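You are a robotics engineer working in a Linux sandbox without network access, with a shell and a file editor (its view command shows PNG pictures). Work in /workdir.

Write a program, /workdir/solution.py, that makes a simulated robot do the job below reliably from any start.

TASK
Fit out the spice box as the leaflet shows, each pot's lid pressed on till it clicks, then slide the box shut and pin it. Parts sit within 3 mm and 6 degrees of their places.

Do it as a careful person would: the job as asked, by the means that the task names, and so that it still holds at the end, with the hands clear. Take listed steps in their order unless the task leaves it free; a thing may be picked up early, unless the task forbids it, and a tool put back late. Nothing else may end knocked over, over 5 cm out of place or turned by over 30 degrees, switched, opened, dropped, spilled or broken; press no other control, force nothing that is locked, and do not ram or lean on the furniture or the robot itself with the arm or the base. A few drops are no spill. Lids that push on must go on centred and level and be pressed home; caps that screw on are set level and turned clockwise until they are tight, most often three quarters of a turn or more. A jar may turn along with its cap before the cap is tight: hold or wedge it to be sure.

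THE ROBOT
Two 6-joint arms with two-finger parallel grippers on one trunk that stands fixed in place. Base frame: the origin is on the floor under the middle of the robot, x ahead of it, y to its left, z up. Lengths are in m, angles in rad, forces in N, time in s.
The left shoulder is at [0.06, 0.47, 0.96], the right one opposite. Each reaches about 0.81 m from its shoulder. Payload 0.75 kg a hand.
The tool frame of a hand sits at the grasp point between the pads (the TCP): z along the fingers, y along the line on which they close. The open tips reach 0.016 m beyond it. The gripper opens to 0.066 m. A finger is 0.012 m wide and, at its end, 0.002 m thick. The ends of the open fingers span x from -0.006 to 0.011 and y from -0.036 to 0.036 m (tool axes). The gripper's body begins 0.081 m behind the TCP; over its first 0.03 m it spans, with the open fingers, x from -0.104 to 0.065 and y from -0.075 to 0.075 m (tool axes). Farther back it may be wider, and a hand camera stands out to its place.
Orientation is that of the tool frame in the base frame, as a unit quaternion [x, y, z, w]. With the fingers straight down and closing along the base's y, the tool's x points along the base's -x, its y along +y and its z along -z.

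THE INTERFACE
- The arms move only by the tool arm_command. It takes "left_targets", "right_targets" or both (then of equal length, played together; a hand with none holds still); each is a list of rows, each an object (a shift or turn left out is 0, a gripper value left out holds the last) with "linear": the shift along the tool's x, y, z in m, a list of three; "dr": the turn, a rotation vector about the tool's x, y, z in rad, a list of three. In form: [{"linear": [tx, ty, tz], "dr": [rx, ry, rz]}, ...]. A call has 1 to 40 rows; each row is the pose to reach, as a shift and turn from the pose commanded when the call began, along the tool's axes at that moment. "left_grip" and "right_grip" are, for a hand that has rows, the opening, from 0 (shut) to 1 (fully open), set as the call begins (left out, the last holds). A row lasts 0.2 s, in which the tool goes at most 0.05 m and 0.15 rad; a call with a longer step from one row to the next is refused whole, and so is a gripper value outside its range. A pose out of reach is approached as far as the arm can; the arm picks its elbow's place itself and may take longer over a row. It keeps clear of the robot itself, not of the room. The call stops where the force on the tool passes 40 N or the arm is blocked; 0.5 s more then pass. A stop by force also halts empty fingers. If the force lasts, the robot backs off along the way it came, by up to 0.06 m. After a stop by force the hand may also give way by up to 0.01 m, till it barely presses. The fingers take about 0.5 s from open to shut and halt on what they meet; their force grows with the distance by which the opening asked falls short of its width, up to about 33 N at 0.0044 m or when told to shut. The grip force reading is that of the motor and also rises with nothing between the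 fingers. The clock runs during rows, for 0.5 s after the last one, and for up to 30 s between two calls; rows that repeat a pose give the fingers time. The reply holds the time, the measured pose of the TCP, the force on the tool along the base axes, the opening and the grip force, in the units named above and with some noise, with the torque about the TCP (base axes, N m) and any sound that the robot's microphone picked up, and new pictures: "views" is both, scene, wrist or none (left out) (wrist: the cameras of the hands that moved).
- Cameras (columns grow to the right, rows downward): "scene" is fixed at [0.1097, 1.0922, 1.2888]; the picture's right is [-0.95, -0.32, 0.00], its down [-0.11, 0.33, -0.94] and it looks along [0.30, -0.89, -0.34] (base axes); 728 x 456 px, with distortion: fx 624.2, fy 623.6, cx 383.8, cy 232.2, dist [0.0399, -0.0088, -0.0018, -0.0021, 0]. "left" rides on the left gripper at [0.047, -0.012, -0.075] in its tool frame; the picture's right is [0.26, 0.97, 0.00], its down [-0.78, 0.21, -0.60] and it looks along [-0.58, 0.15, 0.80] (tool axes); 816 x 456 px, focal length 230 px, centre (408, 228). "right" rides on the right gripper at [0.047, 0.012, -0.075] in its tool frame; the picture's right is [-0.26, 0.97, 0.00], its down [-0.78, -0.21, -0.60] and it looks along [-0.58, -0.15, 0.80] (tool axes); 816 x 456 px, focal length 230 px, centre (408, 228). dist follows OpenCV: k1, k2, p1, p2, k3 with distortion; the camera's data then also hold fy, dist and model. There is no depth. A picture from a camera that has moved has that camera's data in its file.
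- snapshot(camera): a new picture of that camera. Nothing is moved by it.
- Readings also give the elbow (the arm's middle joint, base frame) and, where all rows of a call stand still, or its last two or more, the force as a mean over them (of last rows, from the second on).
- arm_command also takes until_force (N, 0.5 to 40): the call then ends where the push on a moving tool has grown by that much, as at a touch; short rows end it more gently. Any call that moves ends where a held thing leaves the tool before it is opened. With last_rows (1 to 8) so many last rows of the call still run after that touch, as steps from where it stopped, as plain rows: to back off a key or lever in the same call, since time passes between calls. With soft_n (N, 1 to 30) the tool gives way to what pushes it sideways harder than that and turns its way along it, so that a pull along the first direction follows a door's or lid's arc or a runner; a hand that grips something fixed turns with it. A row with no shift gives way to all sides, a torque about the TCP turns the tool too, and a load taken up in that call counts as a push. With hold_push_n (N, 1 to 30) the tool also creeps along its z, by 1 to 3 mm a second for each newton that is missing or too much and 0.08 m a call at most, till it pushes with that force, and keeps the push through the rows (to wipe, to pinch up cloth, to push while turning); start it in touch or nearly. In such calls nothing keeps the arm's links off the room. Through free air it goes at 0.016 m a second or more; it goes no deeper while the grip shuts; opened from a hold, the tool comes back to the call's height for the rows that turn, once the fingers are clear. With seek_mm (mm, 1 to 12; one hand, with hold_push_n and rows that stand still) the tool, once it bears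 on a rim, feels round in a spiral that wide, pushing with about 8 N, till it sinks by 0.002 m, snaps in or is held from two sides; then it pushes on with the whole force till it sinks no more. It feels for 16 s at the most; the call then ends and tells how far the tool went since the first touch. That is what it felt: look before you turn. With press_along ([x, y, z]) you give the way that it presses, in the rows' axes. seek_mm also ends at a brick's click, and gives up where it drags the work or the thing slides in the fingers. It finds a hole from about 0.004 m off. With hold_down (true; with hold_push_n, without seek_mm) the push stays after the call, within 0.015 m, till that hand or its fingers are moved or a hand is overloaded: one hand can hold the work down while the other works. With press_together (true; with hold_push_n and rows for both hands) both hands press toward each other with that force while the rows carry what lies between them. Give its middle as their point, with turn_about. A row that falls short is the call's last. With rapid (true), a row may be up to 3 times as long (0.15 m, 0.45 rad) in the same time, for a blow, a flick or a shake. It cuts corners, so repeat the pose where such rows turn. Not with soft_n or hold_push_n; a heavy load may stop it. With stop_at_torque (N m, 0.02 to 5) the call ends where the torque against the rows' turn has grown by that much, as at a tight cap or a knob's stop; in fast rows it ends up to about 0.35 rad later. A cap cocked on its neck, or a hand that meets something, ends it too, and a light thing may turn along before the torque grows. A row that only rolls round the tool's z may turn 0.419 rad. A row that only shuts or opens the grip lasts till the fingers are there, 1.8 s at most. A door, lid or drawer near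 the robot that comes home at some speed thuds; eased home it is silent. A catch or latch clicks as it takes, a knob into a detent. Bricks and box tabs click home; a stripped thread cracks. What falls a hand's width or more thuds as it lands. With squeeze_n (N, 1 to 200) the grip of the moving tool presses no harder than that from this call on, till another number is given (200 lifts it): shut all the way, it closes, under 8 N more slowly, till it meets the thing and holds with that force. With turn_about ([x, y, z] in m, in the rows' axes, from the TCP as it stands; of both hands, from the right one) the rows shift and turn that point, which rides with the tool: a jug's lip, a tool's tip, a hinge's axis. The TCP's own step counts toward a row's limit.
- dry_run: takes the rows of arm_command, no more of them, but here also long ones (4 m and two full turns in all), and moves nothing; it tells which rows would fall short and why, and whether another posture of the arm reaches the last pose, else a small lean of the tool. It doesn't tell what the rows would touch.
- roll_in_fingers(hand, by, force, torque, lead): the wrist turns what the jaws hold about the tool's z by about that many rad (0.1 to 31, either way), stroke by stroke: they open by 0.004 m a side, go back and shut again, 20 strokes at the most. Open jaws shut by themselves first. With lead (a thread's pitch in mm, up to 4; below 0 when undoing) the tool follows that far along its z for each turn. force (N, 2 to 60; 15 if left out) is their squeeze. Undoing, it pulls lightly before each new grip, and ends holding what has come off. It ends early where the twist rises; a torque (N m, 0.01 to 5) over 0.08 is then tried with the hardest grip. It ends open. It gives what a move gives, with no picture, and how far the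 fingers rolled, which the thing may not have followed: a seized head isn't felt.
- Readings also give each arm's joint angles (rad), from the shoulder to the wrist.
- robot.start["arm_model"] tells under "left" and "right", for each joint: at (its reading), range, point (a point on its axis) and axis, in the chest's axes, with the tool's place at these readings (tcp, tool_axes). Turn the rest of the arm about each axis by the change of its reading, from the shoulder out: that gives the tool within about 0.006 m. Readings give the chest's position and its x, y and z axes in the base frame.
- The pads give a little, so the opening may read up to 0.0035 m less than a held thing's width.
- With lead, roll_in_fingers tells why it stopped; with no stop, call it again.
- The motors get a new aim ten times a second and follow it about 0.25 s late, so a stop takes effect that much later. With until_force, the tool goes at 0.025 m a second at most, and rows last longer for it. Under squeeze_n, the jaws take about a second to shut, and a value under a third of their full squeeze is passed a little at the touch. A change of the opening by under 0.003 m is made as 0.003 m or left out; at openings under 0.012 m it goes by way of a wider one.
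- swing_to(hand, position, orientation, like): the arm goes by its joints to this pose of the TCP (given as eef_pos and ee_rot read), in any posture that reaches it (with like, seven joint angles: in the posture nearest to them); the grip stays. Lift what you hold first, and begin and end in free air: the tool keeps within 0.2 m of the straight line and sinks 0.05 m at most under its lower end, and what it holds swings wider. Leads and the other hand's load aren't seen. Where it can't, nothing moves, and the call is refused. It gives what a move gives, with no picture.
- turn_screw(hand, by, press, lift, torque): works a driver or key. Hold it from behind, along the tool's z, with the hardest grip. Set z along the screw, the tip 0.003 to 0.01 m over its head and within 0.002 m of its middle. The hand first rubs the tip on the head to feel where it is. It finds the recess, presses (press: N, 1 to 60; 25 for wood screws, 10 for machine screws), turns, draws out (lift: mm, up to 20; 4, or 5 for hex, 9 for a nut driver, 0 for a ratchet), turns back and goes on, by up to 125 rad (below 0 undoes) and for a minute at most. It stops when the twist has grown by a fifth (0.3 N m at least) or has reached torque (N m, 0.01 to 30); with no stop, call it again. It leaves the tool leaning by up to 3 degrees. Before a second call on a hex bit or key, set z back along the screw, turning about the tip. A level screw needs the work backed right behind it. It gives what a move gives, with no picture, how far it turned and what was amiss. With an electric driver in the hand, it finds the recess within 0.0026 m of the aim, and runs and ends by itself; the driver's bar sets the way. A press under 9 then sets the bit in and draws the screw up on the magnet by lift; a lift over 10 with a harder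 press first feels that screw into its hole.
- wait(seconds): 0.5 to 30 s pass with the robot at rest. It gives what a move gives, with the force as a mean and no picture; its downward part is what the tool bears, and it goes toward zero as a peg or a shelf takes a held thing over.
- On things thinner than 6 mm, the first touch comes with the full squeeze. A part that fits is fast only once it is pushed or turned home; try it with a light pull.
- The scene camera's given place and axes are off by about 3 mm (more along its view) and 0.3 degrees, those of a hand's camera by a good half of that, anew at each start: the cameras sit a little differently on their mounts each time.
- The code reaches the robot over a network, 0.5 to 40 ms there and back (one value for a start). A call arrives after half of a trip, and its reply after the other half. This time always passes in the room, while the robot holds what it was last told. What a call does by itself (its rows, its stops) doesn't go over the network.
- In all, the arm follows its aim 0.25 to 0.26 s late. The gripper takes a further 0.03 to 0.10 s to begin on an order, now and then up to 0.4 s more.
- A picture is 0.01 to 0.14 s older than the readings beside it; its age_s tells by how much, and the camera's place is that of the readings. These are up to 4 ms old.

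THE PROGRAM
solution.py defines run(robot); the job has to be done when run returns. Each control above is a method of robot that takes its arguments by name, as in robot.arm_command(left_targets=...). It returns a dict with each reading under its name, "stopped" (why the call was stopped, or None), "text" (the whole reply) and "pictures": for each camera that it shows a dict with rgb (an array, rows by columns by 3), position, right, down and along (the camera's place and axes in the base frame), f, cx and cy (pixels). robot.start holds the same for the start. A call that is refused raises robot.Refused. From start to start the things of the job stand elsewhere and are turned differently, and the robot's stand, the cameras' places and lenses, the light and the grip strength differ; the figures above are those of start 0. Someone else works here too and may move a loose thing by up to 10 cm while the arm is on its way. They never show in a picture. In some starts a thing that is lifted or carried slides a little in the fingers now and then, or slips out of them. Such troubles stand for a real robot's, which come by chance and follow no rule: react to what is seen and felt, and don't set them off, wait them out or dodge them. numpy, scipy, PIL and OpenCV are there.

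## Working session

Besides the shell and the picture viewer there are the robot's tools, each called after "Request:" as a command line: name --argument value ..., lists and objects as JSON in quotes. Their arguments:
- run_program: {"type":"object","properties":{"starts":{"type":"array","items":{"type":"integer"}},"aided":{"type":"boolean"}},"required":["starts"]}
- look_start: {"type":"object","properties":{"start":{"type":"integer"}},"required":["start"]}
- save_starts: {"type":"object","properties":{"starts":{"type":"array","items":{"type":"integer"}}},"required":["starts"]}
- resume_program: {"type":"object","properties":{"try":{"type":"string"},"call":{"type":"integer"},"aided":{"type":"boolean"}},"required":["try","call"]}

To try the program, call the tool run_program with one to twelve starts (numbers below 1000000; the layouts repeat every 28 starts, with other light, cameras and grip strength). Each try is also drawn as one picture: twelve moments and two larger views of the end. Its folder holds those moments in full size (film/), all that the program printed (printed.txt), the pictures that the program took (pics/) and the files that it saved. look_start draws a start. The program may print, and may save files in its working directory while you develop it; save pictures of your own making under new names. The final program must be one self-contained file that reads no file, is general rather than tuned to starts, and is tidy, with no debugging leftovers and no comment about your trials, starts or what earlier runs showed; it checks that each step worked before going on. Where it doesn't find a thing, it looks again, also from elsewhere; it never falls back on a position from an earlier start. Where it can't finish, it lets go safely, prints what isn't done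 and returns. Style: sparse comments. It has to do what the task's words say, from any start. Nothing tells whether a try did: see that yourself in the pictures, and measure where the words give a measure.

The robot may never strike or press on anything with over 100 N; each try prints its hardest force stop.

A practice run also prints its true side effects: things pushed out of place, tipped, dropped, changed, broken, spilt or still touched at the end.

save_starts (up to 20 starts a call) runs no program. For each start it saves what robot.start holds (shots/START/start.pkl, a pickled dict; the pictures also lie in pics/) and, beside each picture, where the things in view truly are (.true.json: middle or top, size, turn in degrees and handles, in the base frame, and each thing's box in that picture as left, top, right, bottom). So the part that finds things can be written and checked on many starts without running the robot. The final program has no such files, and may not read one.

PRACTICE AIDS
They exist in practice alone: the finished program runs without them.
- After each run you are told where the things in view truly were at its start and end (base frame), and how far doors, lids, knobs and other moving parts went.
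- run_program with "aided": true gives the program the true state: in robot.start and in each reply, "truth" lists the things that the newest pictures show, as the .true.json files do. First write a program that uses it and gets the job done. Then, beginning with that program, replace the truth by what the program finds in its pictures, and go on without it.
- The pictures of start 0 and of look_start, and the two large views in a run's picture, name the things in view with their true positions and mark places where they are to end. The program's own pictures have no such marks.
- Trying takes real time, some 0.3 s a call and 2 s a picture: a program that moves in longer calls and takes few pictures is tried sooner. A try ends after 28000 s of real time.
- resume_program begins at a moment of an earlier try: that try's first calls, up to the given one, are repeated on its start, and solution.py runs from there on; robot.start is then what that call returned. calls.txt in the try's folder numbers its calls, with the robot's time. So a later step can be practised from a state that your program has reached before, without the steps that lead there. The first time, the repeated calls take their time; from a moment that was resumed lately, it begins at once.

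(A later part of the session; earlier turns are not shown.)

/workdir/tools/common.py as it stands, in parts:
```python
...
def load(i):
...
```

```bash
cd /workdir; cat src/60_job.py; cat tools/dev.py tools/build.py tools/sub.py
```

```text
# ---------------------------------------------------------------- the job

FLOOR, GROOVE, LID_ON_POT = 0.0063, 0.057, 0.026
SHUT = upright(0.0025, 0, GROOVE)
PINNED = upright(0.0665, 0, 0.0445)
OUTSIDE = shifted(SHUT, (0.15, 0, 0.0025))
NOSE = (-0.071, 0, 0)

# Grips to fit each kind of thing with.
FIT = {
    "divider": [Grip((-x * np.cos(flip), 0, 29), flip, lean, 4, 20, 12, x * 0.02) for x in (16, 24) for flip in FLIPS for lean in LEANS[:4]],
    "pot": [Grip((0, y, 28.5), 0, lean, 4, 16, 8, tight=-1, turns=TURNS) for y in (-23, 23) for lean in LEANS[:2]],
    "pot lid": CARRY["pot lid"][:2],
    "sliding lid": [Grip((64, 0, 10 + 4 * lean), side * np.pi / 2, lean, 14, 30, 24, 2.0 * (side > 0)) for side in (-1, 1) for lean in LEANS[:2]],
    "pin": [pin_grip(0, -0.6, roll) for roll in (0, -0.1, 0.1)]}


def cell(colour, z, out=0.032):
    x, y = COLOUR_CELLS[colour]
    return upright(-0.0025 + out * x, out * y, z)


class Job(Mover):
    def __init__(self, robot):
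        super().__init__(robot)
        self.box, self.waiting = self.things["box"], []

    def get_ready(self):
        world, rack = self.world, self.things["rack"]
        self.survey()
        for thing in (rack, self.box):
            self.find(thing)
        rack.shape = rack_shape(False)
        for name, x in (("lower divider", -0.02), ("upper divider", 0.02)):
            T = rack.pose @ upright(x, 0, 0, np.pi / 2)
            world.lay(self.things[name], (*T[:2, 3], yaw_of(T)), 0.002, 0.01)
            self.things[name].trust = 3

    def station(self, poses):
        """How hard it is for the right hand to work on the box at these poses."""
        arm = self.right
        far = np.linalg.norm(poses[:, :2, 3] - arm.shoulder[:2], axis=1)
        cost, near = 20 * far, far < 0.55
        ends = poses[near, None] @ [SHUT, OUTSIDE]
        slide = np.min([arm.strain(ends @ grip.tool).max(1) + grip.cost for grip in FIT["sliding lid"]], 0)
        pin = arm.strain(poses[near, None] @ PINNED @ TURNS[::2] @ FIT["pin"][0].tool).min(1)
        overhang = self.world.on_table(ends[:, 1:, :3, 3]) < 0.03
        cost[near] = np.minimum(cost[near], 15 * np.maximum(far[near] - 0.46, 0) + slide + 0.5 * pin + overhang)
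        return cost + 4 * np.maximum(-0.3 - poses[:, 1, 3], 0)

    def stow(self, thing, reserved):
        return self.relocate(thing, self.station, reserved=reserved) if thing is self.box else super().stow(thing, reserved)

    def arrange(self):
        """Know where everything is, and have the box where the right hand can work on it."""
        for thing in self.world.things:
            if not thing.known:
                self.find(thing)
        loaded = len(self.family(self.box)) > 1
        for _ in range(8):
            if loaded and self.station(self.box.pose[None])[0] < 4 or not self.relocate(self.box, self.station, gain=0.7):
                return

    def fetch(self, thing, seats):
        """Get a thing into the right hand with a grip that suits one of the seats in the box."""
        arm, grips = self.right, FIT[thing.kind]
        if arm.held:
            if not self.box.known:
                self.find(self.box)
            if self.best_seat(seats) is not None:
                return
            self.put_back(arm)
        for _ in range(10):
            self.arrange()
            way, _ = self.plan(thing, self.ways(thing, grips, [arm]), self.box.pose @ seats)
            self.note("fetch", thing.name, way and (round(way.cost, 2), round(way.grip.cost, 2)))
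            if thing in self.loose() and (way is None or way.cost > 2) and self.bring(thing):
                continue
            if way is None:
                self.find(thing)
                break
            if self.take(thing, way):
                return self.lift(arm)
        raise Trouble(f"the {thing.name} could not be taken")

    def bring(self, thing):
        grips = FIT[thing.kind]
        hand = apply(grips[0].tool, hand_points(grips[0].opening))
        low = hand[apply(thing.rests[0], hand)[:, 2] < 0.075] if thing.turns else hand[:0]
        return self.relocate(thing, lambda poses: self.ease(poses, grips, [self.right]), low, gain=0.5)

    def best_seat(self, seats):
        arm = self.right
        _, k = self.plan(arm.held, [Way(0, arm, arm.hold, None)], self.box.pose @ seats)
        return None if k is None else seats[k]

    def hover(self, seats, height):
        """Carry the held thing to above the best of the seats, with the box in sight; returns that seat."""
        arm, box = self.right, self.box
        for _ in range(4):
            planned, seat = box.pose, self.best_seat(seats)
            if seat is None:
                break
            self.travel(arm, self.hand_for(arm, planned @ seat, height))
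            if box not in self.look(arm, [box]).seen:
                self.find(box)
            elif within(planned, box.pose, 0.008, 0.1):
                return seat
        raise Trouble(f"the {arm.held.name} could not be brought over the box")

    def watch(self, seat):
        """Look while the held thing may be touching the box; returns how far it is from its seat."""
        self.world.loosen(self.box, 0.6 * MM, 0.005)
        view = self.look(self.right, [self.box])
        self.note("rel", self.offset(seat) * 1000, self.box in view.seen, self.box.place * 1000)
        return self.offset(seat)

    def offset(self, seat):
        return twist(inv(self.box.pose @ seat) @ self.right.held.pose)

    def insert(self, seats, heights, play, guided=0):
        """Lower the held thing into the box in stages (mm), looking between them; returns the seat.

        It is lined up to within `play` until it is in touch with its guides; below `guided` it may stay stuck.
        """
        arm, box = self.right, self.box
        for aside in (0, 0, 1.5, -1.5):
            seat = self.hover(seats, heights[0] * MM)
            aim = shifted(seat, aside * play * MM * unit((box.pose[:3, :3].T @ arm.pose[:3, 0]) * (1, 1, 0)))
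            for k, height in enumerate(heights[1:]):
                for _ in range(3):
                    sank = self.steer(arm, above(box.pose @ aim, height * MM), side=0.7 * play * MM, height=2.5 * MM)
                    off = self.watch(aim) / MM
                    if not sank or off[2] < guided or np.abs(off[:2]).max() < play and np.abs(off[3:5]).max() < 25:
                        break
                if not sank and off[2] > guided:
                    self.note("stuck")
                    break
                if not sank or height == heights[-1]:
                    return seat
            for height in heights[k::-1]:
                self.steer(arm, above(box.pose @ aim, height * MM), height=3 * MM)
        raise Trouble(f"the {arm.held.name} does not go in")

    def press(self, seat, forces, until_heard=False):
        """Push the held thing down on to its seat, harder and harder; returns how high it stays."""
        arm, heard = self.right, self.right.heard
        goal = self.hand_for(arm, self.box.pose @ seat)
        for force in forces:
            arm.push(goal, -force * UP)
            self.note("push", force, arm.error(goal) * 1000)
            if until_heard and arm.heard > heard:
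                break
        arm.push(goal, 0 * UP)
        return self.watch(seat)[2]

    def leave(self, seat):
        """Let go of the held thing in the box, where it settles at the height of its seat."""
        thing = self.right.held
        self.let_go(self.right, self.box)
        thing.local = frame((*thing.local[:2, 3], seat[2, 3]), seat[:3, :3])

    def confirm(self, thing, seat, play):
        """Check that a part sits in its seat, from several sides if need be."""
        wanted = [self.box, thing]
        for k in range(4):
            seen = self.inspect(thing.pose[:2, 3], wanted) if k else self.look(self.right, wanted).seen
            self.note("confirm", thing.name, thing in seen, (thing.local[:3, 3] - seat[:3, 3]) * 1000)
            if thing in seen and np.linalg.norm((thing.local - seat)[:2, 3]) < play:
                return
            thing.put_in(self.box, seat)
        raise Trouble(f"the {thing.name} is not in its place")

    def tamp(self, divider, seat):
        """Push a divider that hangs in its guides home with the fingertips."""
        arm = self.right
        tips = [seat @ Grip((0, 0, 41), yaw, 0, 0, 0, 0).tool for yaw in (np.pi / 2, -np.pi / 2)]
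        tips = min(tips, key=lambda T: arm.strain(self.box.pose @ T))
        self.travel(arm, above(self.box.pose @ tips, 0.055), 0.02)
        self.look(arm, [self.box])
        goal = self.box.pose @ tips
        arm.move(goal, step=0.005)
        arm.push(goal, -10 * UP)
        high = -arm.error(goal)[2]
        self.note("tamp", high * 1000)
        arm.move(above(goal, HOVER))
        if high > 4 * MM:
            raise Trouble(f"the {divider.name} does not go down")

    def fit_divider(self, name, yaw):
        divider, seats = self.things[name], upright(-0.0025, 0, FLOOR, yaw) @ TURNS[::12]
        home = False
        if divider.holder is not self.box:
            self.fetch(divider, seats)
            seat = self.insert(seats, (80, 67, 55, 46, 36, 24, 10), 0.8, 47)
            self.right.origin = None
            home = self.offset(seat)[2] < 15 * MM and self.press(seat, (2, 5)) < 3.5 * MM
            self.leave(seat)
        if not home:
            self.tamp(divider, seats[0])
        self.confirm(divider, seats[0], 3 * MM)

    def set_pot(self, colour):
        pot, seats = self.things[f"{colour} pot"], cell(colour, FLOOR, 0.0335) @ TURNS
        self.fetch(pot, seats)
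        seat = self.insert(seats, (80, 45, 10), 2.0)
        self.right.move(self.hand_for(self.right, self.box.pose @ seat, -0.001), step=0.005)
        self.leave(seat)
        self.confirm(pot, seat, 8 * MM)

    def press_lid(self, colour):
        arm, box, pot, lid = self.right, self.box, self.things[f"{colour} pot"], self.things[f"{colour} pot lid"]
        if lid.holder is box:
            return self.confirm(lid, cell(colour, FLOOR + LID_ON_POT), 8 * MM)
        seats = upright(*pot.local[:2, 3], FLOOR + LID_ON_POT) @ TURNS
        self.fetch(lid, seats)
        heard = arm.heard
        seat = self.insert(seats, (55, 30, 10, 3), 1.2)
        if self.press(seat, (8, 14, 20, 26), True) > 1.5 * MM and arm.heard == heard:
            raise Trouble(f"the {lid.name} did not click")
        arm.origin = None
        seat = frame(cell(colour, FLOOR + LID_ON_POT)[:3, 3], seat[:3, :3])
        for _ in range(3):
            if np.hypot(*self.offset(seat)[:2]) > 0.9 * MM:
                self.steer(arm, box.pose @ above(seat, self.offset(seat)[2]), side=0.5 * MM)
                self.watch(seat)
        self.leave(seat)
        pot.local = upright(*lid.local[:2, 3], FLOOR)
        self.confirm(lid, seat, 2.5 * MM)

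    def advance(self, x, z=0.0):
        """Move the held sliding lid along the grooves until it is x short of shut; False if the box gives way instead."""
        self.steer(self.right, self.box.pose @ shifted(SHUT, (x, 0, z)), NOSE, side=1.0 * MM, height=1.0 * MM)
        return self.watch(SHUT)[0] < x + 3.5 * MM

    def thread(self):
        """Get the held sliding lid's nose into the grooves."""
        for z in np.array([2.5, 1.5, 3.5, 0.5, 4.5]) * MM:
            self.hover(OUTSIDE[None], 0.0)
            if all(self.advance(x, z - sink * MM) for x, sink in ((0.147, 0), (0.143, 0), (0.135, 1), (0.12, 2))):
                return
            self.advance(0.15, z)
        raise Trouble("the sliding lid does not go into its grooves")

    def slide_shut(self):
        arm, cover = self.right, self.things["sliding lid"]
        if cover.holder is self.box:
            way, _ = self.plan(cover, self.ways(cover, FIT[cover.kind], [arm], self.family(self.box)), self.box.pose @ SHUT[None])
            if way is None or not self.take(cover, way):
                raise Trouble("the sliding lid could not be taken again")
        else:
            self.fetch(cover, OUTSIDE[None])
            self.thread()
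        arm.origin = None
        for x in (0.09, 0.05, 0.015, 0.0, -0.002):
            if x < self.offset(SHUT)[0] + 1 * MM and not self.advance(x):
                break
        self.leave(SHUT)
        self.confirm(cover, SHUT, 2.5 * MM)

    def pin_it(self):
        arm, pin = self.right, self.things["pin"]
        if pin.holder is not self.box:
            self.fetch(pin, PINNED @ TURNS)
            seat = self.insert(PINNED @ TURNS, (50, 36, 33, 25, 14, 2), 1.1, 24)
            if self.press(seat, (2, 5)) > 4 * MM and self.press(seat, (10, 15)) > 4 * MM:
                raise Trouble("the pin does not go down")
            self.leave(seat)
            pin.local = PINNED
        self.confirm(pin, PINNED, 4 * MM)

    def recover(self):
        """Get the hands clear after a mishap, and empty but for a divider, which is safest where it is."""
        for arm in self.arms:
            if arm.held and arm.origin is None:
                self.let_go(arm, self.box)
            if arm.emptied:
                arm.held.lose()
                arm.held = None
            if arm.held and arm.held.kind != "divider":
                self.put_back(arm)
            elif arm.pose[2, 3] < TABLE + 0.13:
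                arm.move(above(arm.pose, HOVER))

    def persist(self, step, *arguments):
        """Try a step until it works; returns the last trouble if it does not."""
        for _ in range(6):
            try:
                self.recover()
                return step(*arguments)
            except Trouble as trouble:
                last = trouble
                self.note("TROUBLE", trouble)
        return last

    def withdraw(self):
        for arm in self.arms:
            if arm.held:
                self.put_back(arm)
            self.park(arm)

    def steps(self):
        steps = [("find the parts", self.get_ready),
                 ("fit the lower divider", self.fit_divider, "lower divider", 0),
                 ("fit the upper divider", self.fit_divider, "upper divider", np.pi / 2)]
        steps += [(f"set in the {colour} pot", self.set_pot, colour) for colour in COLOUR_CELLS]
        steps += [(f"press on the {colour} lid", self.press_lid, colour) for colour in COLOUR_CELLS]
        return steps + [("slide the box shut", self.slide_shut), ("pin it", self.pin_it)]


def run(robot):
    job = Job(robot)
    steps = job.steps()
    for k, (_, *step) in enumerate(steps):
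        trouble = job.persist(*step)
        if trouble:
            print(f"Gave up: {trouble}. Not done: {', '.join(name for name, *_ in steps[k:])}.")
            break
    job.persist(job.withdraw)
import pickle, traceback, time
np.set_printoptions(suppress=True,linewidth=170,precision=1)
class Tap:
    def __init__(s,robot): s.r=robot; s.start=robot.start; s.Refused=robot.Refused; s.log=[]; s.tag=''; s.n=0
    def __getattr__(s,k):
        def f(**kw):
            rep=getattr(s.r,k)(**kw); s.n+=1; s.log.append((s.tag,{a:b for a,b in rep.items() if a!='pictures'},{'call':k}))
            odd=[l for l in rep['text'].split('\n') if not l.startswith(('clock','left','right','chest')) and l.strip()]
            if odd or rep['stopped']: NOTE('   >>',rep['stopped'],odd)
            return rep
        return f
    def dump(s): pickle.dump((s.start,s.log,VIEWS),open('log.pkl','wb'))
VIEWS=[]; TAP=[]
def NOTE(*w):
    with open('notes.txt','a') as f: print('[%d v%d]'%(TAP[0].n,len(VIEWS)-1),*w,file=f)
Hands.note=World.note=lambda s,*w:NOTE(*w)
_look=Hands.look
def look(s,arm,*a,**k):
    VIEWS.append(None); v=_look(s,arm,*a,**k); b=inv(v.camera)
    VIEWS[-1]=dict(png=cv2.imencode('.png',v.rgb)[1],hand=arm.name,q=v.q,offset=arm.offset,mount=arm.mount,gap=arm.gap,tone=arm.table_tone,X={t.name:b@t.pose for t in s.world.things if t.known},held=arm.held and arm.held.name,seen=[t.name for t in v.seen],n=TAP[0].n,truth=arm.reply.get('truth'))
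    return v
Hands.look=look
def tapped(fn):
    def run(robot):
        r=Tap(robot); TAP[:]=[r]; t0=time.time()
        try: fn(r)
        except Exception: NOTE(traceback.format_exc()); print(traceback.format_exc()[-400:])
        finally: NOTE('real %.0f s'%(time.time()-t0)); r.dump()
    return run

RESUME=None
def CHECK(H,name):
    ref=lambda o:('@',o.name) if isinstance(o,(Thing,Arm)) else ('G',dict(o.__dict__)) if isinstance(o,Grip) else None if isinstance(o,tuple) else o
    pack=lambda o,skip:{k:ref(v) for k,v in o.__dict__.items() if k not in skip}
    S=dict(start={k:v for k,v in H.robot.start.items() if k in('arm_model','chest position') or k.startswith(('left','right'))},n=TAP[0].n,
      things={t.name:pack(t,('shape','rests','least','turns','sides')) for t in H.world.things},arms={a.name:pack(a,('robot',))|{'reply':{k:v for k,v in a.reply.items() if k not in('pictures','arm_model')}} for a in H.arms},
      world=pack(H.world,('arms','things')),job=pack(H,('robot','left','right','arms','world','things')))
    pickle.dump(S,open('ck_%s.pkl'%name,'wb')); NOTE('CHECK',name)
def BEGIN(robot,cls):
    if RESUME is None: return cls(robot)
    import base64
    S=pickle.loads(base64.b64decode(RESUME)); robot.start=S['start']; robot.n=S['n']; H=cls(robot); N={**H.things,'left':H.left,'right':H.right}
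    def val(v):
        if isinstance(v,tuple) and len(v)==2 and isinstance(v[0],str):
            if v[0]=='@': return N[v[1]]
            if v[0]=='G': g=Grip.__new__(Grip); g.__dict__.update(v[1]); return g
        return v
    for o,d in [(N[k],d) for k,d in {**S['things'],**S['arms']}.items()]+[(H.world,S['world']),(H,S['job'])]:
        for k,v in d.items(): setattr(o,k,val(v))
    if H.at: H.things['rack'].shape=rack_shape(False)
    return H
import sys,glob,base64,pickle
s=''.join(open(f).read().rstrip('\n')+'\n\n\n' for f in sorted(glob.glob('/workdir/src/*.py'))).rstrip('\n')+'\n'
for f in sys.argv[1:]:
    if f.endswith('.pkl'):
        f=glob.glob(f)[0]; b=open(f,'rb').read(); s+='\nRESUME=%r\n'%base64.b64encode(b); print('resume',f.split('/')[-2],'call',pickle.loads(b)['n'])
    else: s+='\n\n'+open(f).read()
open('/workdir/solution.py','w').write(s); compile(s,'solution.py','exec'); print(len(s.split('\n')),'lines')
def sub(f,a,b):
    import glob
    f=glob.glob('/workdir/src/%s*'%f)[0]; s=open(f).read(); assert s.count(a)==1,(f,a,s.count(a)); open(f,'w').write(s.replace(a,b))
def cut(f,a,b,new):
    import glob
    f=glob.glob('/workdir/src/%s*'%f)[0]; s=open(f).read(); assert s.count(a)==1,(f,a,s.count(a)); i=s.index(a); j=s.index(b,i+1) if b else len(s); open(f,'w').write(s[:i]+new+s[j:])
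```

```bash
cd /workdir; cat whole.py; cat tools/dv.py tools/off.py tools/trace.py tools/show.py; ls runs | tail -30; tail -40 runs/019_start113/notes.txt
```

```text
@tapped
def run(robot):
    job=BEGIN(robot,Job); steps=job.steps(); first=getattr(job,'at',0)
    for k,(name,*step) in list(enumerate(steps))[first:]:
        job.at=k; NOTE('=====',name); CHECK(job,'%02d'%k)
        trouble=job.persist(*step)
        if trouble:
            print('GAVE UP',name,trouble); break
    job.persist(job.withdraw)
    print('troubles:',[l.split('TROUBLE')[1].strip() for l in open('notes.txt') if 'TROUBLE' in l])
exec(open('/workdir/tools/lib.py').read())
def devviews(run):
    st,L,VS=rlog(run); th={t.name:t for t in make_things()}; out=[]
    for d in VS:
        if d is None: out.append(None); continue
        a=Arm(Fake(st),d['hand']); a.q,a.offset,a.mount,a.gap,a.table_tone=d['q'],d['offset'],d['mount'],d['gap'],d['tone']
        v=View(a,cv2.imdecode(d['png'],1)); v.d=d; out.append(v)
    return st,L,out,th
def ribs(gap=2.4,t=2,z1=39,z2=45,mouth=4.5,deep=5,cx=-2.5):
    L=[]
    for k in range(4):
        R=rot((0,0,k*np.pi/2))
        for s in (-1,1):
            x=62-deep
            P=[(x,s*gap,6.3),(x,s*gap,z1),(x,s*mouth,z2),(x,s*(mouth+t),z2-.8),(x,s*(gap+t),z1),(x,s*(gap+t),6.3)]
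            l=outline(*P)+[((x,s*mouth,z2),(62,s*mouth,z2)),((x,s*(mouth+t),z2-.8),(62,s*(mouth+t),z2-.8))]
            L+=[np.array(e)@R.T+(cx,0,0) for e in l]
    return Shape(L,step=1.2)
exec(open('/workdir/tools/lib.py').read()); exec(open('/workdir/tools/dev.py').read())
import base64
NOTE=print; Hands.note=lambda s,*w:print(*w)
def restore(f):
    global RESUME
    RESUME=base64.b64encode(open(glob.glob('/workdir/runs/'+f)[0],'rb').read()); return BEGIN(Fake(None),Job)
exec(open('/workdir/tools/show.py').read().split("if __name__")[0])
def trace(run,name,seatf,hmax=70):
    st,L,V,th=devviews(run); a=Arm(Fake(st),'right'); out=[]
    idx=[k for k,v in enumerate(V) if v is not None and v.d['held']==name and 'box' in v.d['X']]
    for k in idx:
        v=V[k]; d=v.d; cam=v.camera; box=cam@d['X']['box']; loc=d['mount']@d['X'][name]
        nxt=next((w.d['n'] for w in V[k+1:] if w is not None),len(L))
        for n in range(d['n']-1,nxt-1):
            rep=L[n][1]; a.read(rep); T=a.fk(a.q+d['offset'])@loc; rel=inv(box)@T
            seat=seatf(rel); o=twist(inv(seat)@rel)*1000
            if np.hypot(*o[:2])<30 and o[2]<hmax: out.append((n+1,k if n==d['n']-1 else None,o,np.array(rep['right_force']),rep['right_finger_gap']*1000,a.q))
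    return out
def divseat(yaw):
    S=upright(-.0025,0,FLOOR,yaw)@TURNS[::12]
    return lambda rel:min(S,key=lambda s:np.linalg.norm(twist(inv(s)@rel)[3:]))
if __name__=='__main__':
    np.set_printoptions(precision=1)
    for s in sys.argv[2:]:
        print('##',s)
        for n,k,o,f,g,q in trace(s,sys.argv[1]+' divider',divseat(0 if sys.argv[1]=='lower' else np.pi/2),57):
            if o[2]>19: print(n,'v%s'%k if k else '   ',' '.join('%6.1f'%x for x in o),'| F',' '.join('%5.1f'%x for x in f),'| %.1f'%g)
exec(open('/workdir/tools/lib.py').read())
def devviews(run):
    st,L,VS=rlog(run); th={t.name:t for t in make_things()}; out=[]
    for d in VS:
        if d is None: out.append(None); continue
        a=Arm(Fake(st),d['hand']); a.q,a.offset,a.mount,a.gap,a.table_tone=d['q'],d['offset'],d['mount'],d['gap'],d['tone']
        v=View(a,cv2.imdecode(d['png'],1)); v.d=d; out.append(v)
    return st,L,out,th
if __name__=='__main__':
    st,L,V,th=devviews(sys.argv[1]); ims=[]; plain='-p' in sys.argv; full='-f' in sys.argv
    for k in [int(a) for a in sys.argv[2:] if a[0]!='-' or a[1].isdigit()]:
        v=V[k]; it=[] if plain else [(th[n].shape,X) for n,X in v.d['X'].items()]
        im=draw(v,it,1,.7,mask=False) if full else draw(v,it,2,.7,crop=((408,150),820,600),mask=False)
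        cv2.putText(im,'v%d'%k,(5,20),0,.7,(255,255,255),2); ims.append(im)
    save('a',grid(ims,2))
008_start38
008_start39
008_start40
009_start30
010_start30
011_start30
012_start30
013_start30
014_start30
015_start30
016_start56
016_start65
017_start84
017_start85
017_start93
017_start96
018_start84
018_start85
019_start112
019_start113
019_start114
019_start115
019_start116
019_start117
019_start118
019_start119
019_start120
019_start121
019_start122
019_start123
[454 v128] take green pot lid True [ 0.2 -0.1  0.   0.   0.   0. ]
[459 v128] err [-0.1 -1.6  1.2 -6.  -4.1 -3.7]
[460 v128] gap 12.2 [ 0.2 -0.4  1.1  0.1 -3.9 -2.1]
[462 v129] feel green pot lid q 0.82 0.82 seen 0.60 gap 12.5 [-1.5  0.2  0.6 -1.   1.6  0.6]
[464 v130] feel green pot lid q 0.87 0.87 seen 0.60 gap 12.5 [ -1.4   0.   -0.1   2.8 -13.4  -2. ]
[468 v130] fetch green pot lid (np.float64(0.31), 0.15)
[471 v131]   track green pot lid q 0.65 seen 0.99 like 0.72 False
[471 v131] take green pot lid True [-0.6  1.2  0.   0.   0.   0. ]
[477 v132]   track green pot lid q 0.63 seen 0.88 like 0.66 False
[477 v132] take green pot lid True [-0.7  1.2  0.   0.   0.   0. ]
[482 v132] err [-0.6 -1.7 -1.5 -4.9  0.1 -5.7]
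[483 v132] gap 12.5 [-0.8 -2.  -1.6 -7.5  1.5 -6.5]
[485 v133] feel green pot lid q 0.60 0.61 seen 0.61 gap 12.5 [ 2.1 -0.1  1.7 -6.6 13.7  0.9]
[487 v134] feel green pot lid q 0.82 0.82 seen 0.61 gap 12.5 [ 2.3 -0.   1.  -2.5 25.   0.4]
[492 v135] feel green pot lid q 0.76 0.76 seen 0.61 gap 12.2 [  2.4   0.    0.4 -11.3   0.6   1.9]
[492 v135] rel [ -0.7   0.9  28.8   9.  -20.5   0.4] True [  502.8  -158.8 -2091. ]
[494 v136] feel green pot lid q 0.74 0.75 seen 0.61 gap 12.2 [ 2.3 -0.   0.9 -4.4  6.7  0.6]
[494 v136] rel [ -0.1   0.1   9.5 -12.1   6.3  -1.5] True [  502.9  -158.9 -2091.5]
[498 v137] feel green pot lid q 0.71 0.70 seen 0.61 gap 12.2 [ 2.4 -0.   0.7 -4.  13.6  0.6]
[498 v137] rel [-0.6  0.1  1.1  2.7  0.4  7.1] True [  503.3  -158.8 -2091.3]
[499 v137] push 8 [ 1.7  1.5  1.   6.6 -3.1 -8.2]
[500 v137]    >> None ['heard: snap']
[500 v137] push 14 [ 2.2  2.1  3.1 12.2 -0.2 -7.4]
[502 v138] feel green pot lid q 0.59 0.73 seen 0.70 gap 12.5 [   5.7    0.2    1.     5.6 -260.2   -1. ]
[502 v138] rel [   0.4    0.9   -2.5  -12.  -270.8    6.9] True [  503.2  -158.9 -2091. ]
[508 v139] feel green pot lid q 0.63 0.64 seen 0.69 gap 12.2 [   4.8    0.    -0.3   -3.4 -317.6    0.2]
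[508 v139] rel [ -0.1  -1.1   0.6   3.9 -54.6  -0.2] True [  503.7  -158.4 -2090.8]
[508 v139] TROUBLE no way for the right arm
[510 v139] TROUBLE no way for the right arm
[510 v139] TROUBLE no way for the right arm
[510 v139] TROUBLE no way for the right arm
[510 v139] TROUBLE no way for the right arm
[510 v139] TROUBLE no way for the right arm
[510 v139] TROUBLE no way for the right arm
[510 v139] TROUBLE no way for the right arm
[510 v139] TROUBLE no way for the right arm
[510 v139] TROUBLE no way for the right arm
[510 v139] TROUBLE no way for the right arm
[510 v139] TROUBLE no way for the right arm
[510 v139] real 745 s
```

View /workdir/start0/pics/000_scene.png

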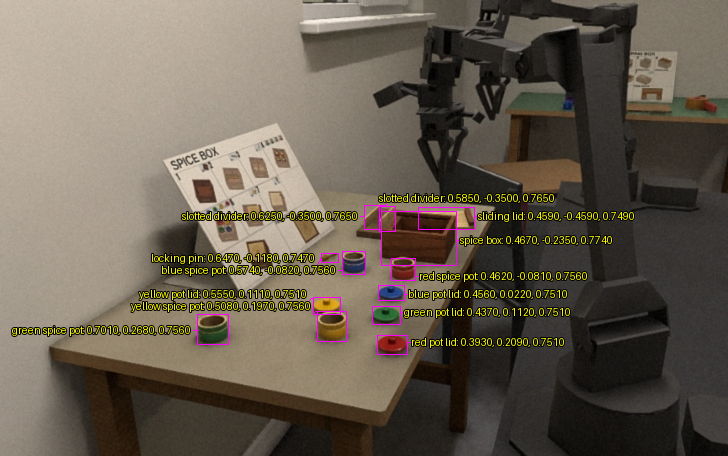

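```bash
cd /workdir; cat > /tmp/jump.py <<'E'
import glob,re,numpy as np
np.set_printoptions(precision=1,suppress=True,linewidth=170)
for f in sorted(glob.glob('runs/01[6-9]*/notes.txt')):
    last=None
    for l in open(f):
        if ' gap ' in l and 'feel' not in l: last=None
        m=re.match(r'\[(\d+) v(\d+)\] feel (.*) q (\S+) (\S+) seen (\S+) gap (\S+) \[(.*)\]',l)
        if m:
            d=np.array(m[8].split(),float); name=m[3]
            if 'divider' not in name and name!='pin':
                ref=last if last is not None else np.zeros(6)
                if (np.abs(d-ref)[[0,2]].max()>(2.0 if last is not None else 3.2) or abs(d-ref)[4]>45): print(f[5:17],'v'+m[2],name,m[4],m[5],m[6],'first' if last is None else ref,d)
            last=d
E
python3 /tmp/jump.py | cut -c1-190; grep -h "take .* False\|take .*\[ *-\?[0-9][0-9]\." runs/01[6-9]*/notes.txt | head -30
```

```text
017_start96/ v67 red pot 0.85 0.85 0.54 [ 0.6  0.7  0.3  8.9 -2.1  1.3] [  0.4   0.7   2.4 -13.3   6.7   1. ]
017_start96/ v86 green pot 0.76 0.75 0.77 [-1.6  0.  -0.4 -5.5 -7.8  2.6] [-0.8  0.   2.8 -1.6 35.7  0.7]
018_start84/ v29 box 0.87 0.87 0.30 [-0.2  0.  -0.2 13.8 -2.7 -0.3] [  0.2   0.1  -0.6  22.8 -76.2  -0.2]
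019_start113 v138 green pot lid 0.59 0.73 0.70 [ 2.4 -0.   0.7 -4.  13.6  0.6] [   5.7    0.2    1.     5.6 -260.2   -1. ]
019_start113 v139 green pot lid 0.63 0.64 0.69 [   5.7    0.2    1.     5.6 -260.2   -1. ] [   4.8    0.    -0.3   -3.4 -317.6    0.2]
019_start114 v33 box 0.36 0.42 0.28 [ 0.2  0.   0.9 22.2 -2.2 -0.3] [12.5 -0.8 -6.4  3.5 27.4  0. ]
019_start114 v34 box 0.48 0.80 0.32 [12.5 -0.8 -6.4  3.5 27.4  0. ] [ 1.7 -0.3  9.7 16.9  6.   1.5]
019_start114 v69 yellow pot 0.82 0.82 0.76 [ 0.2  0.   0.   4.  -7.8 -2.7] [ 2.2  0.1  3.1 -2.6  3.9  1.8]
019_start114 v79 green pot 0.85 0.85 0.81 first [ -4.5  -0.2  -1.2   2.7 -24.2  -1.3]
019_start114 v113 yellow pot lid 0.82 0.82 0.62 [-1.4  0.1  0.5 -8.8 -9.8  5.9] [ 0.2  0.1  2.7 -1.7 -7.9  1. ]
019_start114 v129 green pot lid 0.90 0.91 0.68 [-0.4  0.1 -0.6  1.7  7.  -1.1] [ 1.5  0.1  2.2 13.5  2.6 -9.3]
019_start114 v138 green pot lid 0.77 0.73 0.36 [ -1.8   0.3   0.2  -9.5 -33.    1.5] [ -0.5  -0.   -2.1  -3.4 -15.6   0.5]
019_start116 v74 green pot 0.81 0.81 0.83 first [-3.3 -0.  -1.7  0.5 -7.3 -0.3]
019_start116 v85 blue pot 0.77 0.77 0.62 first [ -0.   -0.6  -3.9 -11.1 -28.6  -2.6]
019_start116 v101 red pot lid 0.64 0.77 0.67 [ 0.3 -0.  -2.  -5.4  5.8  0.8] [   4.8    0.3    2.2    0.6 -315.1   -0.2]
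019_start116 v102 red pot lid 0.59 0.64 0.47 [   4.8    0.3    2.2    0.6 -315.1   -0.2] [   2.6    0.1    0.1   -4.9 -361.8    0.3]
019_start116 v158 sliding lid 0.83 0.83 0.56 [ 0.6 -0.1  2.1  6.7  9.3  4.8] [ 0.7 -0.   5.5  2.1  2.   1.4]
019_start117 v126 green pot lid 0.68 0.68 0.53 first [-4.2 -0.2 -0.5  1.6  7.3  0.1]
019_start117 v144 blue pot lid 0.63 0.64 0.59 [-0.5 -0.   0.1 -7.6 14.   1.2] [-0.5  0.1  0.6 -7.7 75.3  1.2]
019_start117 v146 blue pot lid 0.62 0.71 0.57 [ -0.5   0.1   0.4 -12.5  62.6   2.3] [ 0.   0.2 -1.6 -3.  -3.9  0.5]
019_start118 v140 yellow pot lid 0.79 0.80 0.24 [ -0.4  -0.1   0.6   1.5 -13.4  -0.2] [ -1.5  -0.1  -1.6  10.6 -43.5  -1.5]
019_start118 v168 blue pot lid 0.55 0.58 0.55 [ 0.7 -0.   0.1  3.1  3.4 -0.5] [ 0.5  0.  -2.5  4.4 10.9 -0.7]
019_start120 v117 red pot lid 0.50 0.73 0.54 [ 0.6 -0.1 -2.1 -7.8 -0.7  1.1] [  2.7   0.2   5.1   7.4 -67.3  -1.1]
019_start120 v122 yellow pot lid 0.73 0.73 0.62 [-1.  -0.2 -1.1  2.9 -2.8 -1.4] [  0.3  -0.1   1.   -5.3 -13.7   2.6]
019_start120 v126 yellow pot lid 0.78 0.79 0.59 [-0.2  0.   1.1 -1.5 10.9  0. ] [ 0.9 -0.2  4.1  1.2  7.5  0. ]
019_start120 v158 blue pot lid 0.54 0.58 0.43 [  0.7   0.3  -0.6  -3.  -50.2   0.5] [  1.8  -0.1  -2.7  -6.  -41.    0.7]
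019_start120 v159 blue pot lid 0.79 0.96 0.21 [  1.8  -0.1  -2.7  -6.  -41.    0.7] [ -0.4  -0.7   1.8   6.3 -86.9  -0.9]
019_start122 v29 box 0.46 0.50 0.61 [  1.5  -0.2   0.6 -21.5   7.4   1.7] [  1.6  -0.8   3.6 -32.5  -8.7   2.6]
019_start122 v106 red pot lid 0.84 0.83 0.59 [-0.4 -0.3 -1.3 -0.   0.  -0. ] [ 0.4 -0.1  2.1 -3.3 18.7  0.5]
019_start122 v111 red pot lid 0.56 0.40 0.57 [ 0.5 -0.   1.5 -3.8  3.3  0.6] [ -1.   -0.1  -2.4  -4.8 -10.6   0.7]
019_start122 v156 blue pot lid 0.76 0.69 0.36 [ -1.5   0.3  -0.4  -7.5 -48.2   0.7] [ -0.4  -0.   -2.5  -2.6 -28.3   0.4]
019_start123 v59 red pot 0.70 0.70 0.71 first [ -3.1   0.2  -7.1  19.9 -14.3  -6.1]
019_start123 v143 green pot lid 0.64 0.76 0.66 [  0.2   0.   -2.4  -4.3 -19.5   0.6] [   4.     0.3    0.8    3.6 -273.1   -0.5]
019_start123 v154 blue pot lid 0.82 0.82 0.64 [-0.5  0.  -1.   1.5 14.2 -0.5] [ 1.4  0.1  4.2 -1.9 16.   0.6]
019_start123 v163 blue pot lid 0.65 0.83 0.25 [ -0.    0.   -1.3  -2.6 -18.2   0.4] [ -1.3   0.3   1.  -11.5 -37.6   1.6]
019_start123 v164 blue pot lid 0.69 0.68 0.40 [ -1.3   0.3   1.  -11.5 -37.6   1.6] [ -0.1   0.   -1.2  -3.8 -22.1   0.5]
[53 v26] take box False [0. 0. 0. 0. 0. 0.]
[149 v55] take upper divider False [-0.4  0.8  0.   0.   0.  -9.8]
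[160 v57] take upper divider False [-0.2  0.2  0.   0.   0.   0.1]
[172 v59] take upper divider False [-0.   0.   0.   0.   0.   0.1]
[188 v61] take upper divider False [-0.   0.1  0.   0.   0.  -0.3]
[199 v63] take upper divider False [-0.1  0.   0.   0.   0.  -0.1]
[344 v114] take box False [-0.  -0.1  0.   0.   0.   0.1]
[319 v100] take red pot lid False [-0.5  0.9  0.   0.   0.   0. ]
[256 v76] take green pot False [ 0.1 -0.1  0.   0.   0.   0. ]
[261 v78] take green pot False [ 0. -0.  0.  0.  0.  0.]
[400 v109] take yellow pot lid True [ 15.9 -89.5   0.    0.    0.    0. ]
[166 v56] take red pot True [-49.1  22.5   0.    0.    0.    0. ]
[175 v58] take red pot False [-0.1  0.   0.   0.   0.   0. ]
[241 v72] take yellow pot False [0. 0. 0. 0. 0. 0.]
[248 v74] take yellow pot False [ 0. -0.  0.  0.  0.  0.]
[309 v92] take blue pot False [ 0.1 -0.   0.   0.   0.   0. ]
[366 v106] take red pot lid False [0.5 1.  0.  0.  0.  0. ]
[419 v120] take yellow pot lid False [-0.7  0.8  0.   0.   0.   0. ]
[183 v62] take yellow pot False [0.1 0.  0.  0.  0.  0. ]
[650 v181] take sliding lid False [ 1.  -1.   0.6  5.6  1.3 -3.3]
[76 v32] take box False [-0.2 -0.   0.   0.   0.  -0.4]
[86 v33] take box False [-0.  -0.   0.   0.   0.  -0.1]
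[712 v189] take sliding lid False [0. 0. 0. 0. 0. 0.]
[243 v77] take yellow pot False [-0.2 -0.3  0.   0.   0.   0. ]
```

```bash
cd /workdir; cat tools/lib.py; python3 - <<'E'
import json,glob
d=json.load(open(glob.glob('/workdir/shots/0/pics/*scene*.true.json')[0]))
for t in (d if isinstance(d,list) else d.get('things',d)):
    if 'pin' in str(t): print(t)
E
grep -h "feel pin\|take pin" runs/019_start11[24]/notes.txt runs/019_start12[03]/notes.txt | cut -c1-150
```

```text
import sys,glob,time
sys.path.insert(0,'/workdir/tools')
for f in sorted(glob.glob('/workdir/src/*.py')): exec(compile(open(f).read(),f,'exec'))
from common import *
np.set_printoptions(suppress=True,linewidth=170,precision=2)
class Fake:
    def __init__(s,st): s.start=st
def draw(view,items,s=2,gam=.8,crop=None,mask=True):
    """items: (shape,X[,others])"""
    im=cv2.resize(((view.rgb/255.)**gam*255).astype('u1'),None,fx=s,fy=s,interpolation=cv2.INTER_CUBIC)
    if mask:
        m=cv2.resize(view.free,None,fx=s,fy=s,interpolation=cv2.INTER_NEAREST); cv2.drawContours(im,cv2.findContours(m,cv2.RETR_LIST,cv2.CHAIN_APPROX_NONE)[0],-1,(255,0,255),1)
    for it in items:
        sh,X=it[:2]; P,T,_=sh.edges(inv(X)[:3,3]); ok=view.visible(X,P,[(sh,X)]+[o[:2] for o in items if o is not it])
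        for q in project(apply(X,P[ok])): cv2.circle(im,tuple(np.round(((q+.5)*s-.5)*16).astype(int)),12,(0,255,255),-1,cv2.LINE_AA,4)
    if crop is not None:
        c,w,h=crop; x=int(np.clip(c[0]*s-w/2,0,im.shape[1]-w)); y=int(np.clip(c[1]*s-h/2,0,im.shape[0]-h)); im=im[y:y+h,x:x+w]
    return im
def cov(*s): return np.diag(np.array(s,float)**2)
def shapefit(views,maker,par,free,iters=8):
    """views: [view,X]"""
    par=dict(par); m=len(free)
    for it in range(iters):
        sh=maker(**par); H=np.eye(m+6*len(views)); H[m:,m:]*=1e3; g=np.zeros(len(H)); rs=[]
        alt=[maker(**{**par,k:par[k]+1e-4}) for k in free]
        for j,(v,X,*oth) in enumerate(views):
            eye=inv(X)[:3,3]; P,T,_=sh.edges(eye); ok=v.visible(X,P,[(sh,X)]+oth); C=apply(X,P[ok])
            n,J3=image_motion(X[:3,:3],C,T[ok]@X[:3,:3].T); off,w=v.peaks(project(C),n,3)
            e=w*np.exp(-.5*(off/(1.5 if it<iters/2 else .7))**2); k=e.argmax(1); r=np.arange(len(k)); ww=e[r,k]; o=off[r,k]
            J=np.zeros((len(k),len(H))); J[:,m+6*j:m+6*j+6]=np.c_[J3,np.cross(P[ok],J3)]
            for i,a in enumerate(alt):
                P2,_,_=a.edges(eye)
                if len(P2)==len(P): J[:,i]=((P2-P)[ok]*J3).sum(1)/1e-4
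            H+=J.T@(ww[:,None]*J); g+=J.T@(ww*o); rs.append(ww.mean())
        d=np.linalg.solve(H,g)
        for i,k in enumerate(free): par[k]+=d[i]
        for j,v in enumerate(views): v[1]=v[1]@nudge(d[m+6*j:m+6*j+6])
    print({k:round(float(v),2) for k,v in par.items()},np.round(rs,2))
    return par
def truth_of(T):
    out={}
    for t in T:
        n=t['name']
        n={'spice box':'box','locking pin':'pin'}.get(n,n).replace('spice pot','pot')
        if 'rack' in n: n='rack'
        if 'sliding' in n: n='sliding lid'
        out[n]=t
    return out
def drawworld(w,v,s=1,**k):
    b=inv(v.camera); return draw(v,[(t.shape,b@t.pose) for t in w.things if t.known],s,**k)
def survey_data(run):
    st,L=rlog(run); A={h:Arm(Fake(st),h) for h in('left','right')}; T=list(st['truth'])
    S=[(list(r['pictures'])[0],r) for tag,r,c in L if tag=='survey']
    for h,r in S: T+=r['truth']
    for h,a in A.items(): calibrate_camera(a,[(st['pictures'][h]['rgb'],.0661)])
    return st,A,S,truth_of(T[::-1]),T
def truth_world(A,tr,T,i):
    w=World(list(A.values()),make_things()); th={t.name:t for t in w.things}
    for t in w.things:
        if t.name in tr and t.name!='rack':
            c=tr[t.name]; w.lay(t,(*c['centre'][:2],(c['yaw']+(-90 if t.name=='pin' else 0))*DEG),.003 if t.name=='pin' else .0005,.008)
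    xs=sorted({tuple(t['centre'][:2]) for t in T if 'divider' in t['name']})
    w.lay(th['rack'],(*np.mean(xs,0),0),.0005,.002)
    th['lower divider'].put_in(th['rack'],upright(-.02,0,.006,np.pi/2)); th['upper divider'].put_in(th['rack'],upright(.02,0,.006,np.pi/2))
    return w,th
RUNS=sorted(d.split('/')[-1] for d in glob.glob('/workdir/runs/00[78]_*'))
{'name': 'locking pin', 'centre': [0.647, -0.118, 0.747], 'size': [0.014, 0.014, 0.045], 'yaw': 153.0, 'tilt': 90, 'foot_top_z': [0.74, 0.754], 'box': [321, 253, 338, 262]}
[573 v168] take pin True [ 0.   0.  -0.  -1.9  0.   0. ]
[576 v169] take pin True [ 0.   0.  -0.1 -3.4  0.   0. ]
[584 v170] feel pin q 0.76 0.75 seen 0.64 gap 12.6 [  0.6   0.    0.4  -3.9 -15.4  -4.1]
[586 v171] feel pin q 0.83 0.82 seen 0.65 gap 12.6 [ 1.2  0.   0.4 -3.  -6.9 -3.3]
[592 v172] take pin True [ 0.  -1.4  0.2 55.7  0.  -0. ]
[596 v173] take pin True [ 0.  -1.7  0.4 57.3  0.  -0. ]
[601 v174] feel pin q 0.81 0.84 seen 0.73 gap 12.6 [  1.4  -0.3   2.5 -10.4 -67.1  15.6]
[604 v175] feel pin q 0.78 0.78 seen 0.73 gap 12.6 [  1.7  -0.3   1.   -8.  -80.8  11.1]
[607 v176] feel pin q 0.71 0.71 seen 0.73 gap 12.6 [  1.7  -0.3   1.   -5.4 -91.7   7.3]
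[612 v177] feel pin q 0.77 0.78 seen 0.73 gap 12.6 [  1.9  -0.2   0.6  -5.9 -76.4   7.8]
[615 v178] feel pin q 0.77 0.69 seen 0.73 gap 12.6 [  1.9  -0.2   0.5  -6.6 -76.7   9. ]
[619 v179] feel pin q 0.68 0.73 seen 0.53 gap 12.6 [   2.6   -0.2    0.1   -3.7 -127.     4.9]
[621 v180] feel pin q 0.74 0.77 seen 0.41 gap 12.6 [   1.6   -0.4    1.4    3.3 -184.6   -4.3]
[623 v181] feel pin q 0.66 0.69 seen 0.29 gap 12.6 [   1.8   -0.2    1.     1.7 -180.7   -2.2]
[627 v182] feel pin q 0.75 0.57 seen 0.17 gap 12.6 [   2.7   -0.    -0.    -1.6 -102.7    2.1]
[639 v169] take pin True [ 0.  -0.1  0.1 -1.8  0.   0. ]
[641 v170] take pin True [ 0.  -0.1  0.2 -3.   0.   0. ]
[648 v171] feel pin q 0.68 0.75 seen 0.70 gap 12.4 [  0.6  -0.2  -0.1  -2.7 -38.4  -9.1]
[651 v172] feel pin q 0.75 0.75 seen 0.70 gap 12.4 [  1.   -0.   -0.6  -2.4 -22.3  -8.6]
[658 v173] take pin True [  0.    0.8  -1.  -45.1   0.    0. ]
[661 v174] take pin True [  0.    1.2  -0.7 -44.    0.    0. ]
[669 v175] feel pin q 0.78 0.82 seen 0.71 gap 12.4 [  0.1  -0.3   3.1  -8.6 -65.2  13.1]
[672 v176] feel pin q 0.69 0.73 seen 0.73 gap 12.4 [   1.2   -0.1    2.    -4.8 -116.4    6.7]
[676 v177] feel pin q 0.65 0.74 seen 0.73 gap 12.4 [ -0.2  -0.3   4.3  -6.9 -57.7   9.1]
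[682 v178] feel pin q 0.74 0.71 seen 0.72 gap 12.4 [ -0.2  -0.4   4.3  -6.8 -62.3  11.4]
[685 v179] feel pin q 0.76 0.74 seen 0.72 gap 12.4 [ -0.2  -0.3   4.2  -5.7 -58.8   9.4]
[691 v180] feel pin q 0.76 0.79 seen 0.54 gap 12.4 [ -0.5  -0.4   4.9  -2.1 -94.    4.6]
[694 v181] feel pin q 0.72 0.76 seen 0.54 gap 12.4 [  -0.6   -0.3    5.3    1.2 -152.2    0.1]
[696 v182] feel pin q 0.77 0.79 seen 0.53 gap 12.4 [  -0.7   -0.3    5.2    5.5 -211.6   -5.4]
[699 v183] feel pin q 0.63 0.74 seen 0.36 gap 12.4 [  -0.5   -0.5    4.7    3.4 -324.3   -3. ]
[701 v184] feel pin q 0.64 0.71 seen 0.23 gap 12.3 [  -0.5   -0.5    4.9    1.7 -308.6   -1.3]
[705 v185] feel pin q 0.44 0.86 seen 0.21 gap 12.3 [   0.5    0.     2.     1.3 -366.9   -1.4]
[626 v175] take pin True [ 0.  -0.  -0.1  6.4  0.  -0. ]
[631 v176] take pin True [ 0.  -0.1 -0.2 11.1  0.  -0. ]
[635 v177] feel pin q 0.70 0.71 seen 0.77 gap 12.4 [  2.   -0.2  -1.2   0.1 -17.2  -0.4]
[637 v178] feel pin q 0.67 0.68 seen 0.79 gap 12.4 [  2.1  -0.3  -1.2   0.1 -37.1  -0.4]
[644 v179] take pin True [ 0.  -3.5 -0.4  7.5  0.  -0. ]
[650 v180] take pin True [ 0.  -3.8 -0.5  9.8  0.  -0. ]
[656 v181] feel pin q 0.82 0.83 seen 0.73 gap 12.4 [  0.2  -0.6   3.1   4.4 -76.   -5.6]
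[659 v182] feel pin q 0.70 0.73 seen 0.71 gap 12.4 [  0.3  -0.5   1.8   0.9 -74.9  -0.7]
[661 v183] feel pin q 0.63 0.68 seen 0.73 gap 12.4 [   1.3   -0.6    1.1    2.5 -114.3   -2.8]
[663 v184] feel pin q 0.66 0.73 seen 0.72 gap 12.4 [  0.2  -0.7   2.7  -3.7 -68.5   4.9]
[665 v185] feel pin q 0.68 0.67 seen 0.73 gap 12.4 [  0.7  -0.7   3.1   0.9 -85.2   1. ]
[667 v186] feel pin q 0.66 0.72 seen 0.73 gap 12.4 [  0.3  -0.6   3.4   3.6 -85.5  -3.1]
[669 v187] feel pin q 0.74 0.76 seen 0.73 gap 12.4 [  0.6  -0.6   3.5   0.7 -73.6   1. ]
[671 v188] feel pin q 0.68 0.70 seen 0.73 gap 12.4 [  0.3  -0.6   3.7   5.2 -88.1  -5.5]
[674 v189] feel pin q 0.60 0.63 seen 0.73 gap 12.4 [  0.4  -0.6   3.3   0.1 -99.3   1.7]
[678 v190] feel pin q 0.63 0.63 seen 0.73 gap 12.4 [  0.6  -0.4   3.   12.  -67.7 -14.8]
[681 v191] feel pin q 0.64 0.64 seen 0.73 gap 12.4 [  0.9  -0.5   2.   -5.6 -46.7   9. ]
[684 v192] feel pin q 0.59 0.62 seen 0.73 gap 12.4 [  0.2  -0.6   3.8   8.7 -82.2 -10.6]
[686 v193] feel pin q 0.56 0.57 seen 0.73 gap 12.4 [  0.8  -0.5   2.4  -4.9 -63.2   8.2]
[696 v194] feel pin q 0.67 0.71 seen 0.73 gap 12.4 [  0.4  -0.6   3.3   1.4 -72.9  -0.3]
[699 v195] feel pin q 0.62 0.63 seen 0.73 gap 12.4 [  0.3  -0.6   3.4   1.1 -89.1   0.4]
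[703 v196] feel pin q 0.57 0.61 seen 0.73 gap 12.4 [  1.4  -0.4   2.   -3.1 -84.7   5.3]
[706 v197] feel pin q 0.60 0.62 seen 0.73 gap 12.4 [  0.8  -0.4   2.8   9.2 -81.  -11.3]
[709 v198] feel pin q 0.62 0.56 seen 0.73 gap 12.4 [   1.8   -0.4    1.5   -3.9 -100.1    6.4]
[714 v199] feel pin q 0.59 0.72 seen 0.52 gap 12.4 [  -0.6   -1.1    5.3    9.8 -179.1  -12. ]
[720 v200] feel pin q 0.65 0.64 seen 0.41 gap 12.4 [  -0.5   -1.1    5.1   12.8 -180.   -10.5]
[724 v201] feel pin q 0.62 0.66 seen 0.28 gap 12.4 [   0.1   -0.7    4.2    3.8 -171.6   -1.2]
[728 v202] feel pin q 0.38 0.48 seen 0.13 gap 12.4 [  -1.1    0.     5.    -2.2 -286.5    2.6]
[663 v180] take pin True [ 0.  -0.  -0.   0.4  0.  -0. ]
[666 v181] take pin True [ 0.  -0.  -0.1  1.   0.  -0. ]
[673 v182] feel pin q 0.71 0.82 seen 0.72 gap 12.6 [ -1.2  -0.6   3.8 -11.  105.5  16.6]
[676 v183] feel pin q 0.72 0.73 seen 0.73 gap 12.6 [ -1.5  -0.3   4.    0.5 120.2   0.8]
[680 v184] feel pin q 0.69 0.71 seen 0.73 gap 12.6 [ -1.5  -0.4   4.2  -0.7 125.6   3.3]
[682 v185] feel pin q 0.67 0.70 seen 0.72 gap 12.6 [ -1.4  -0.3   3.9   0.6 128.3   0.6]
[685 v186] feel pin q 0.67 0.76 seen 0.73 gap 12.6 [ -2.6  -0.7   6.9   0.9 122.1   0.1]
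[687 v187] feel pin q 0.75 0.78 seen 0.73 gap 12.6 [ -2.7  -0.7   7.    3.9 114.2  -0.1]
[691 v188] feel pin q 0.77 0.75 seen 0.61 gap 12.6 [ -2.6  -0.8   6.    9.3 131.3  -8.3]
[693 v189] feel pin q 0.74 0.78 seen 0.69 gap 12.6 [ -2.7  -0.8   6.2   9.3 130.   -8.1]
[702 v190] feel pin q 0.78 0.78 seen 0.69 gap 12.6 [ -2.1  -0.6   4.6   4.3 133.9  -1.2]
[706 v191] feel pin q 0.78 0.76 seen 0.71 gap 12.6 [ -2.4  -0.7   5.5   5.1 140.9  -1.8]
[711 v192] feel pin q 0.77 0.79 seen 0.69 gap 12.6 [ -2.6  -0.8   5.9   7.  137.   -4.9]
[716 v193] feel pin q 0.80 0.77 seen 0.52 gap 12.6 [ -2.8  -0.8   6.4   9.8 128.3  -8.9]
[722 v194] feel pin q 0.79 0.75 seen 0.39 gap 12.6 [ -2.8  -1.    6.3   9.1 125.9  -6.4]
[724 v195] feel pin q 0.82 0.74 seen 0.29 gap 12.6 [ -3.   -0.9   6.3   6.4 117.6  -2.8]
[728 v196] feel pin q 0.91 0.85 seen 0.13 gap 12.6 [ -3.    0.1   6.7  -0.3 107.9  -0. ]
```

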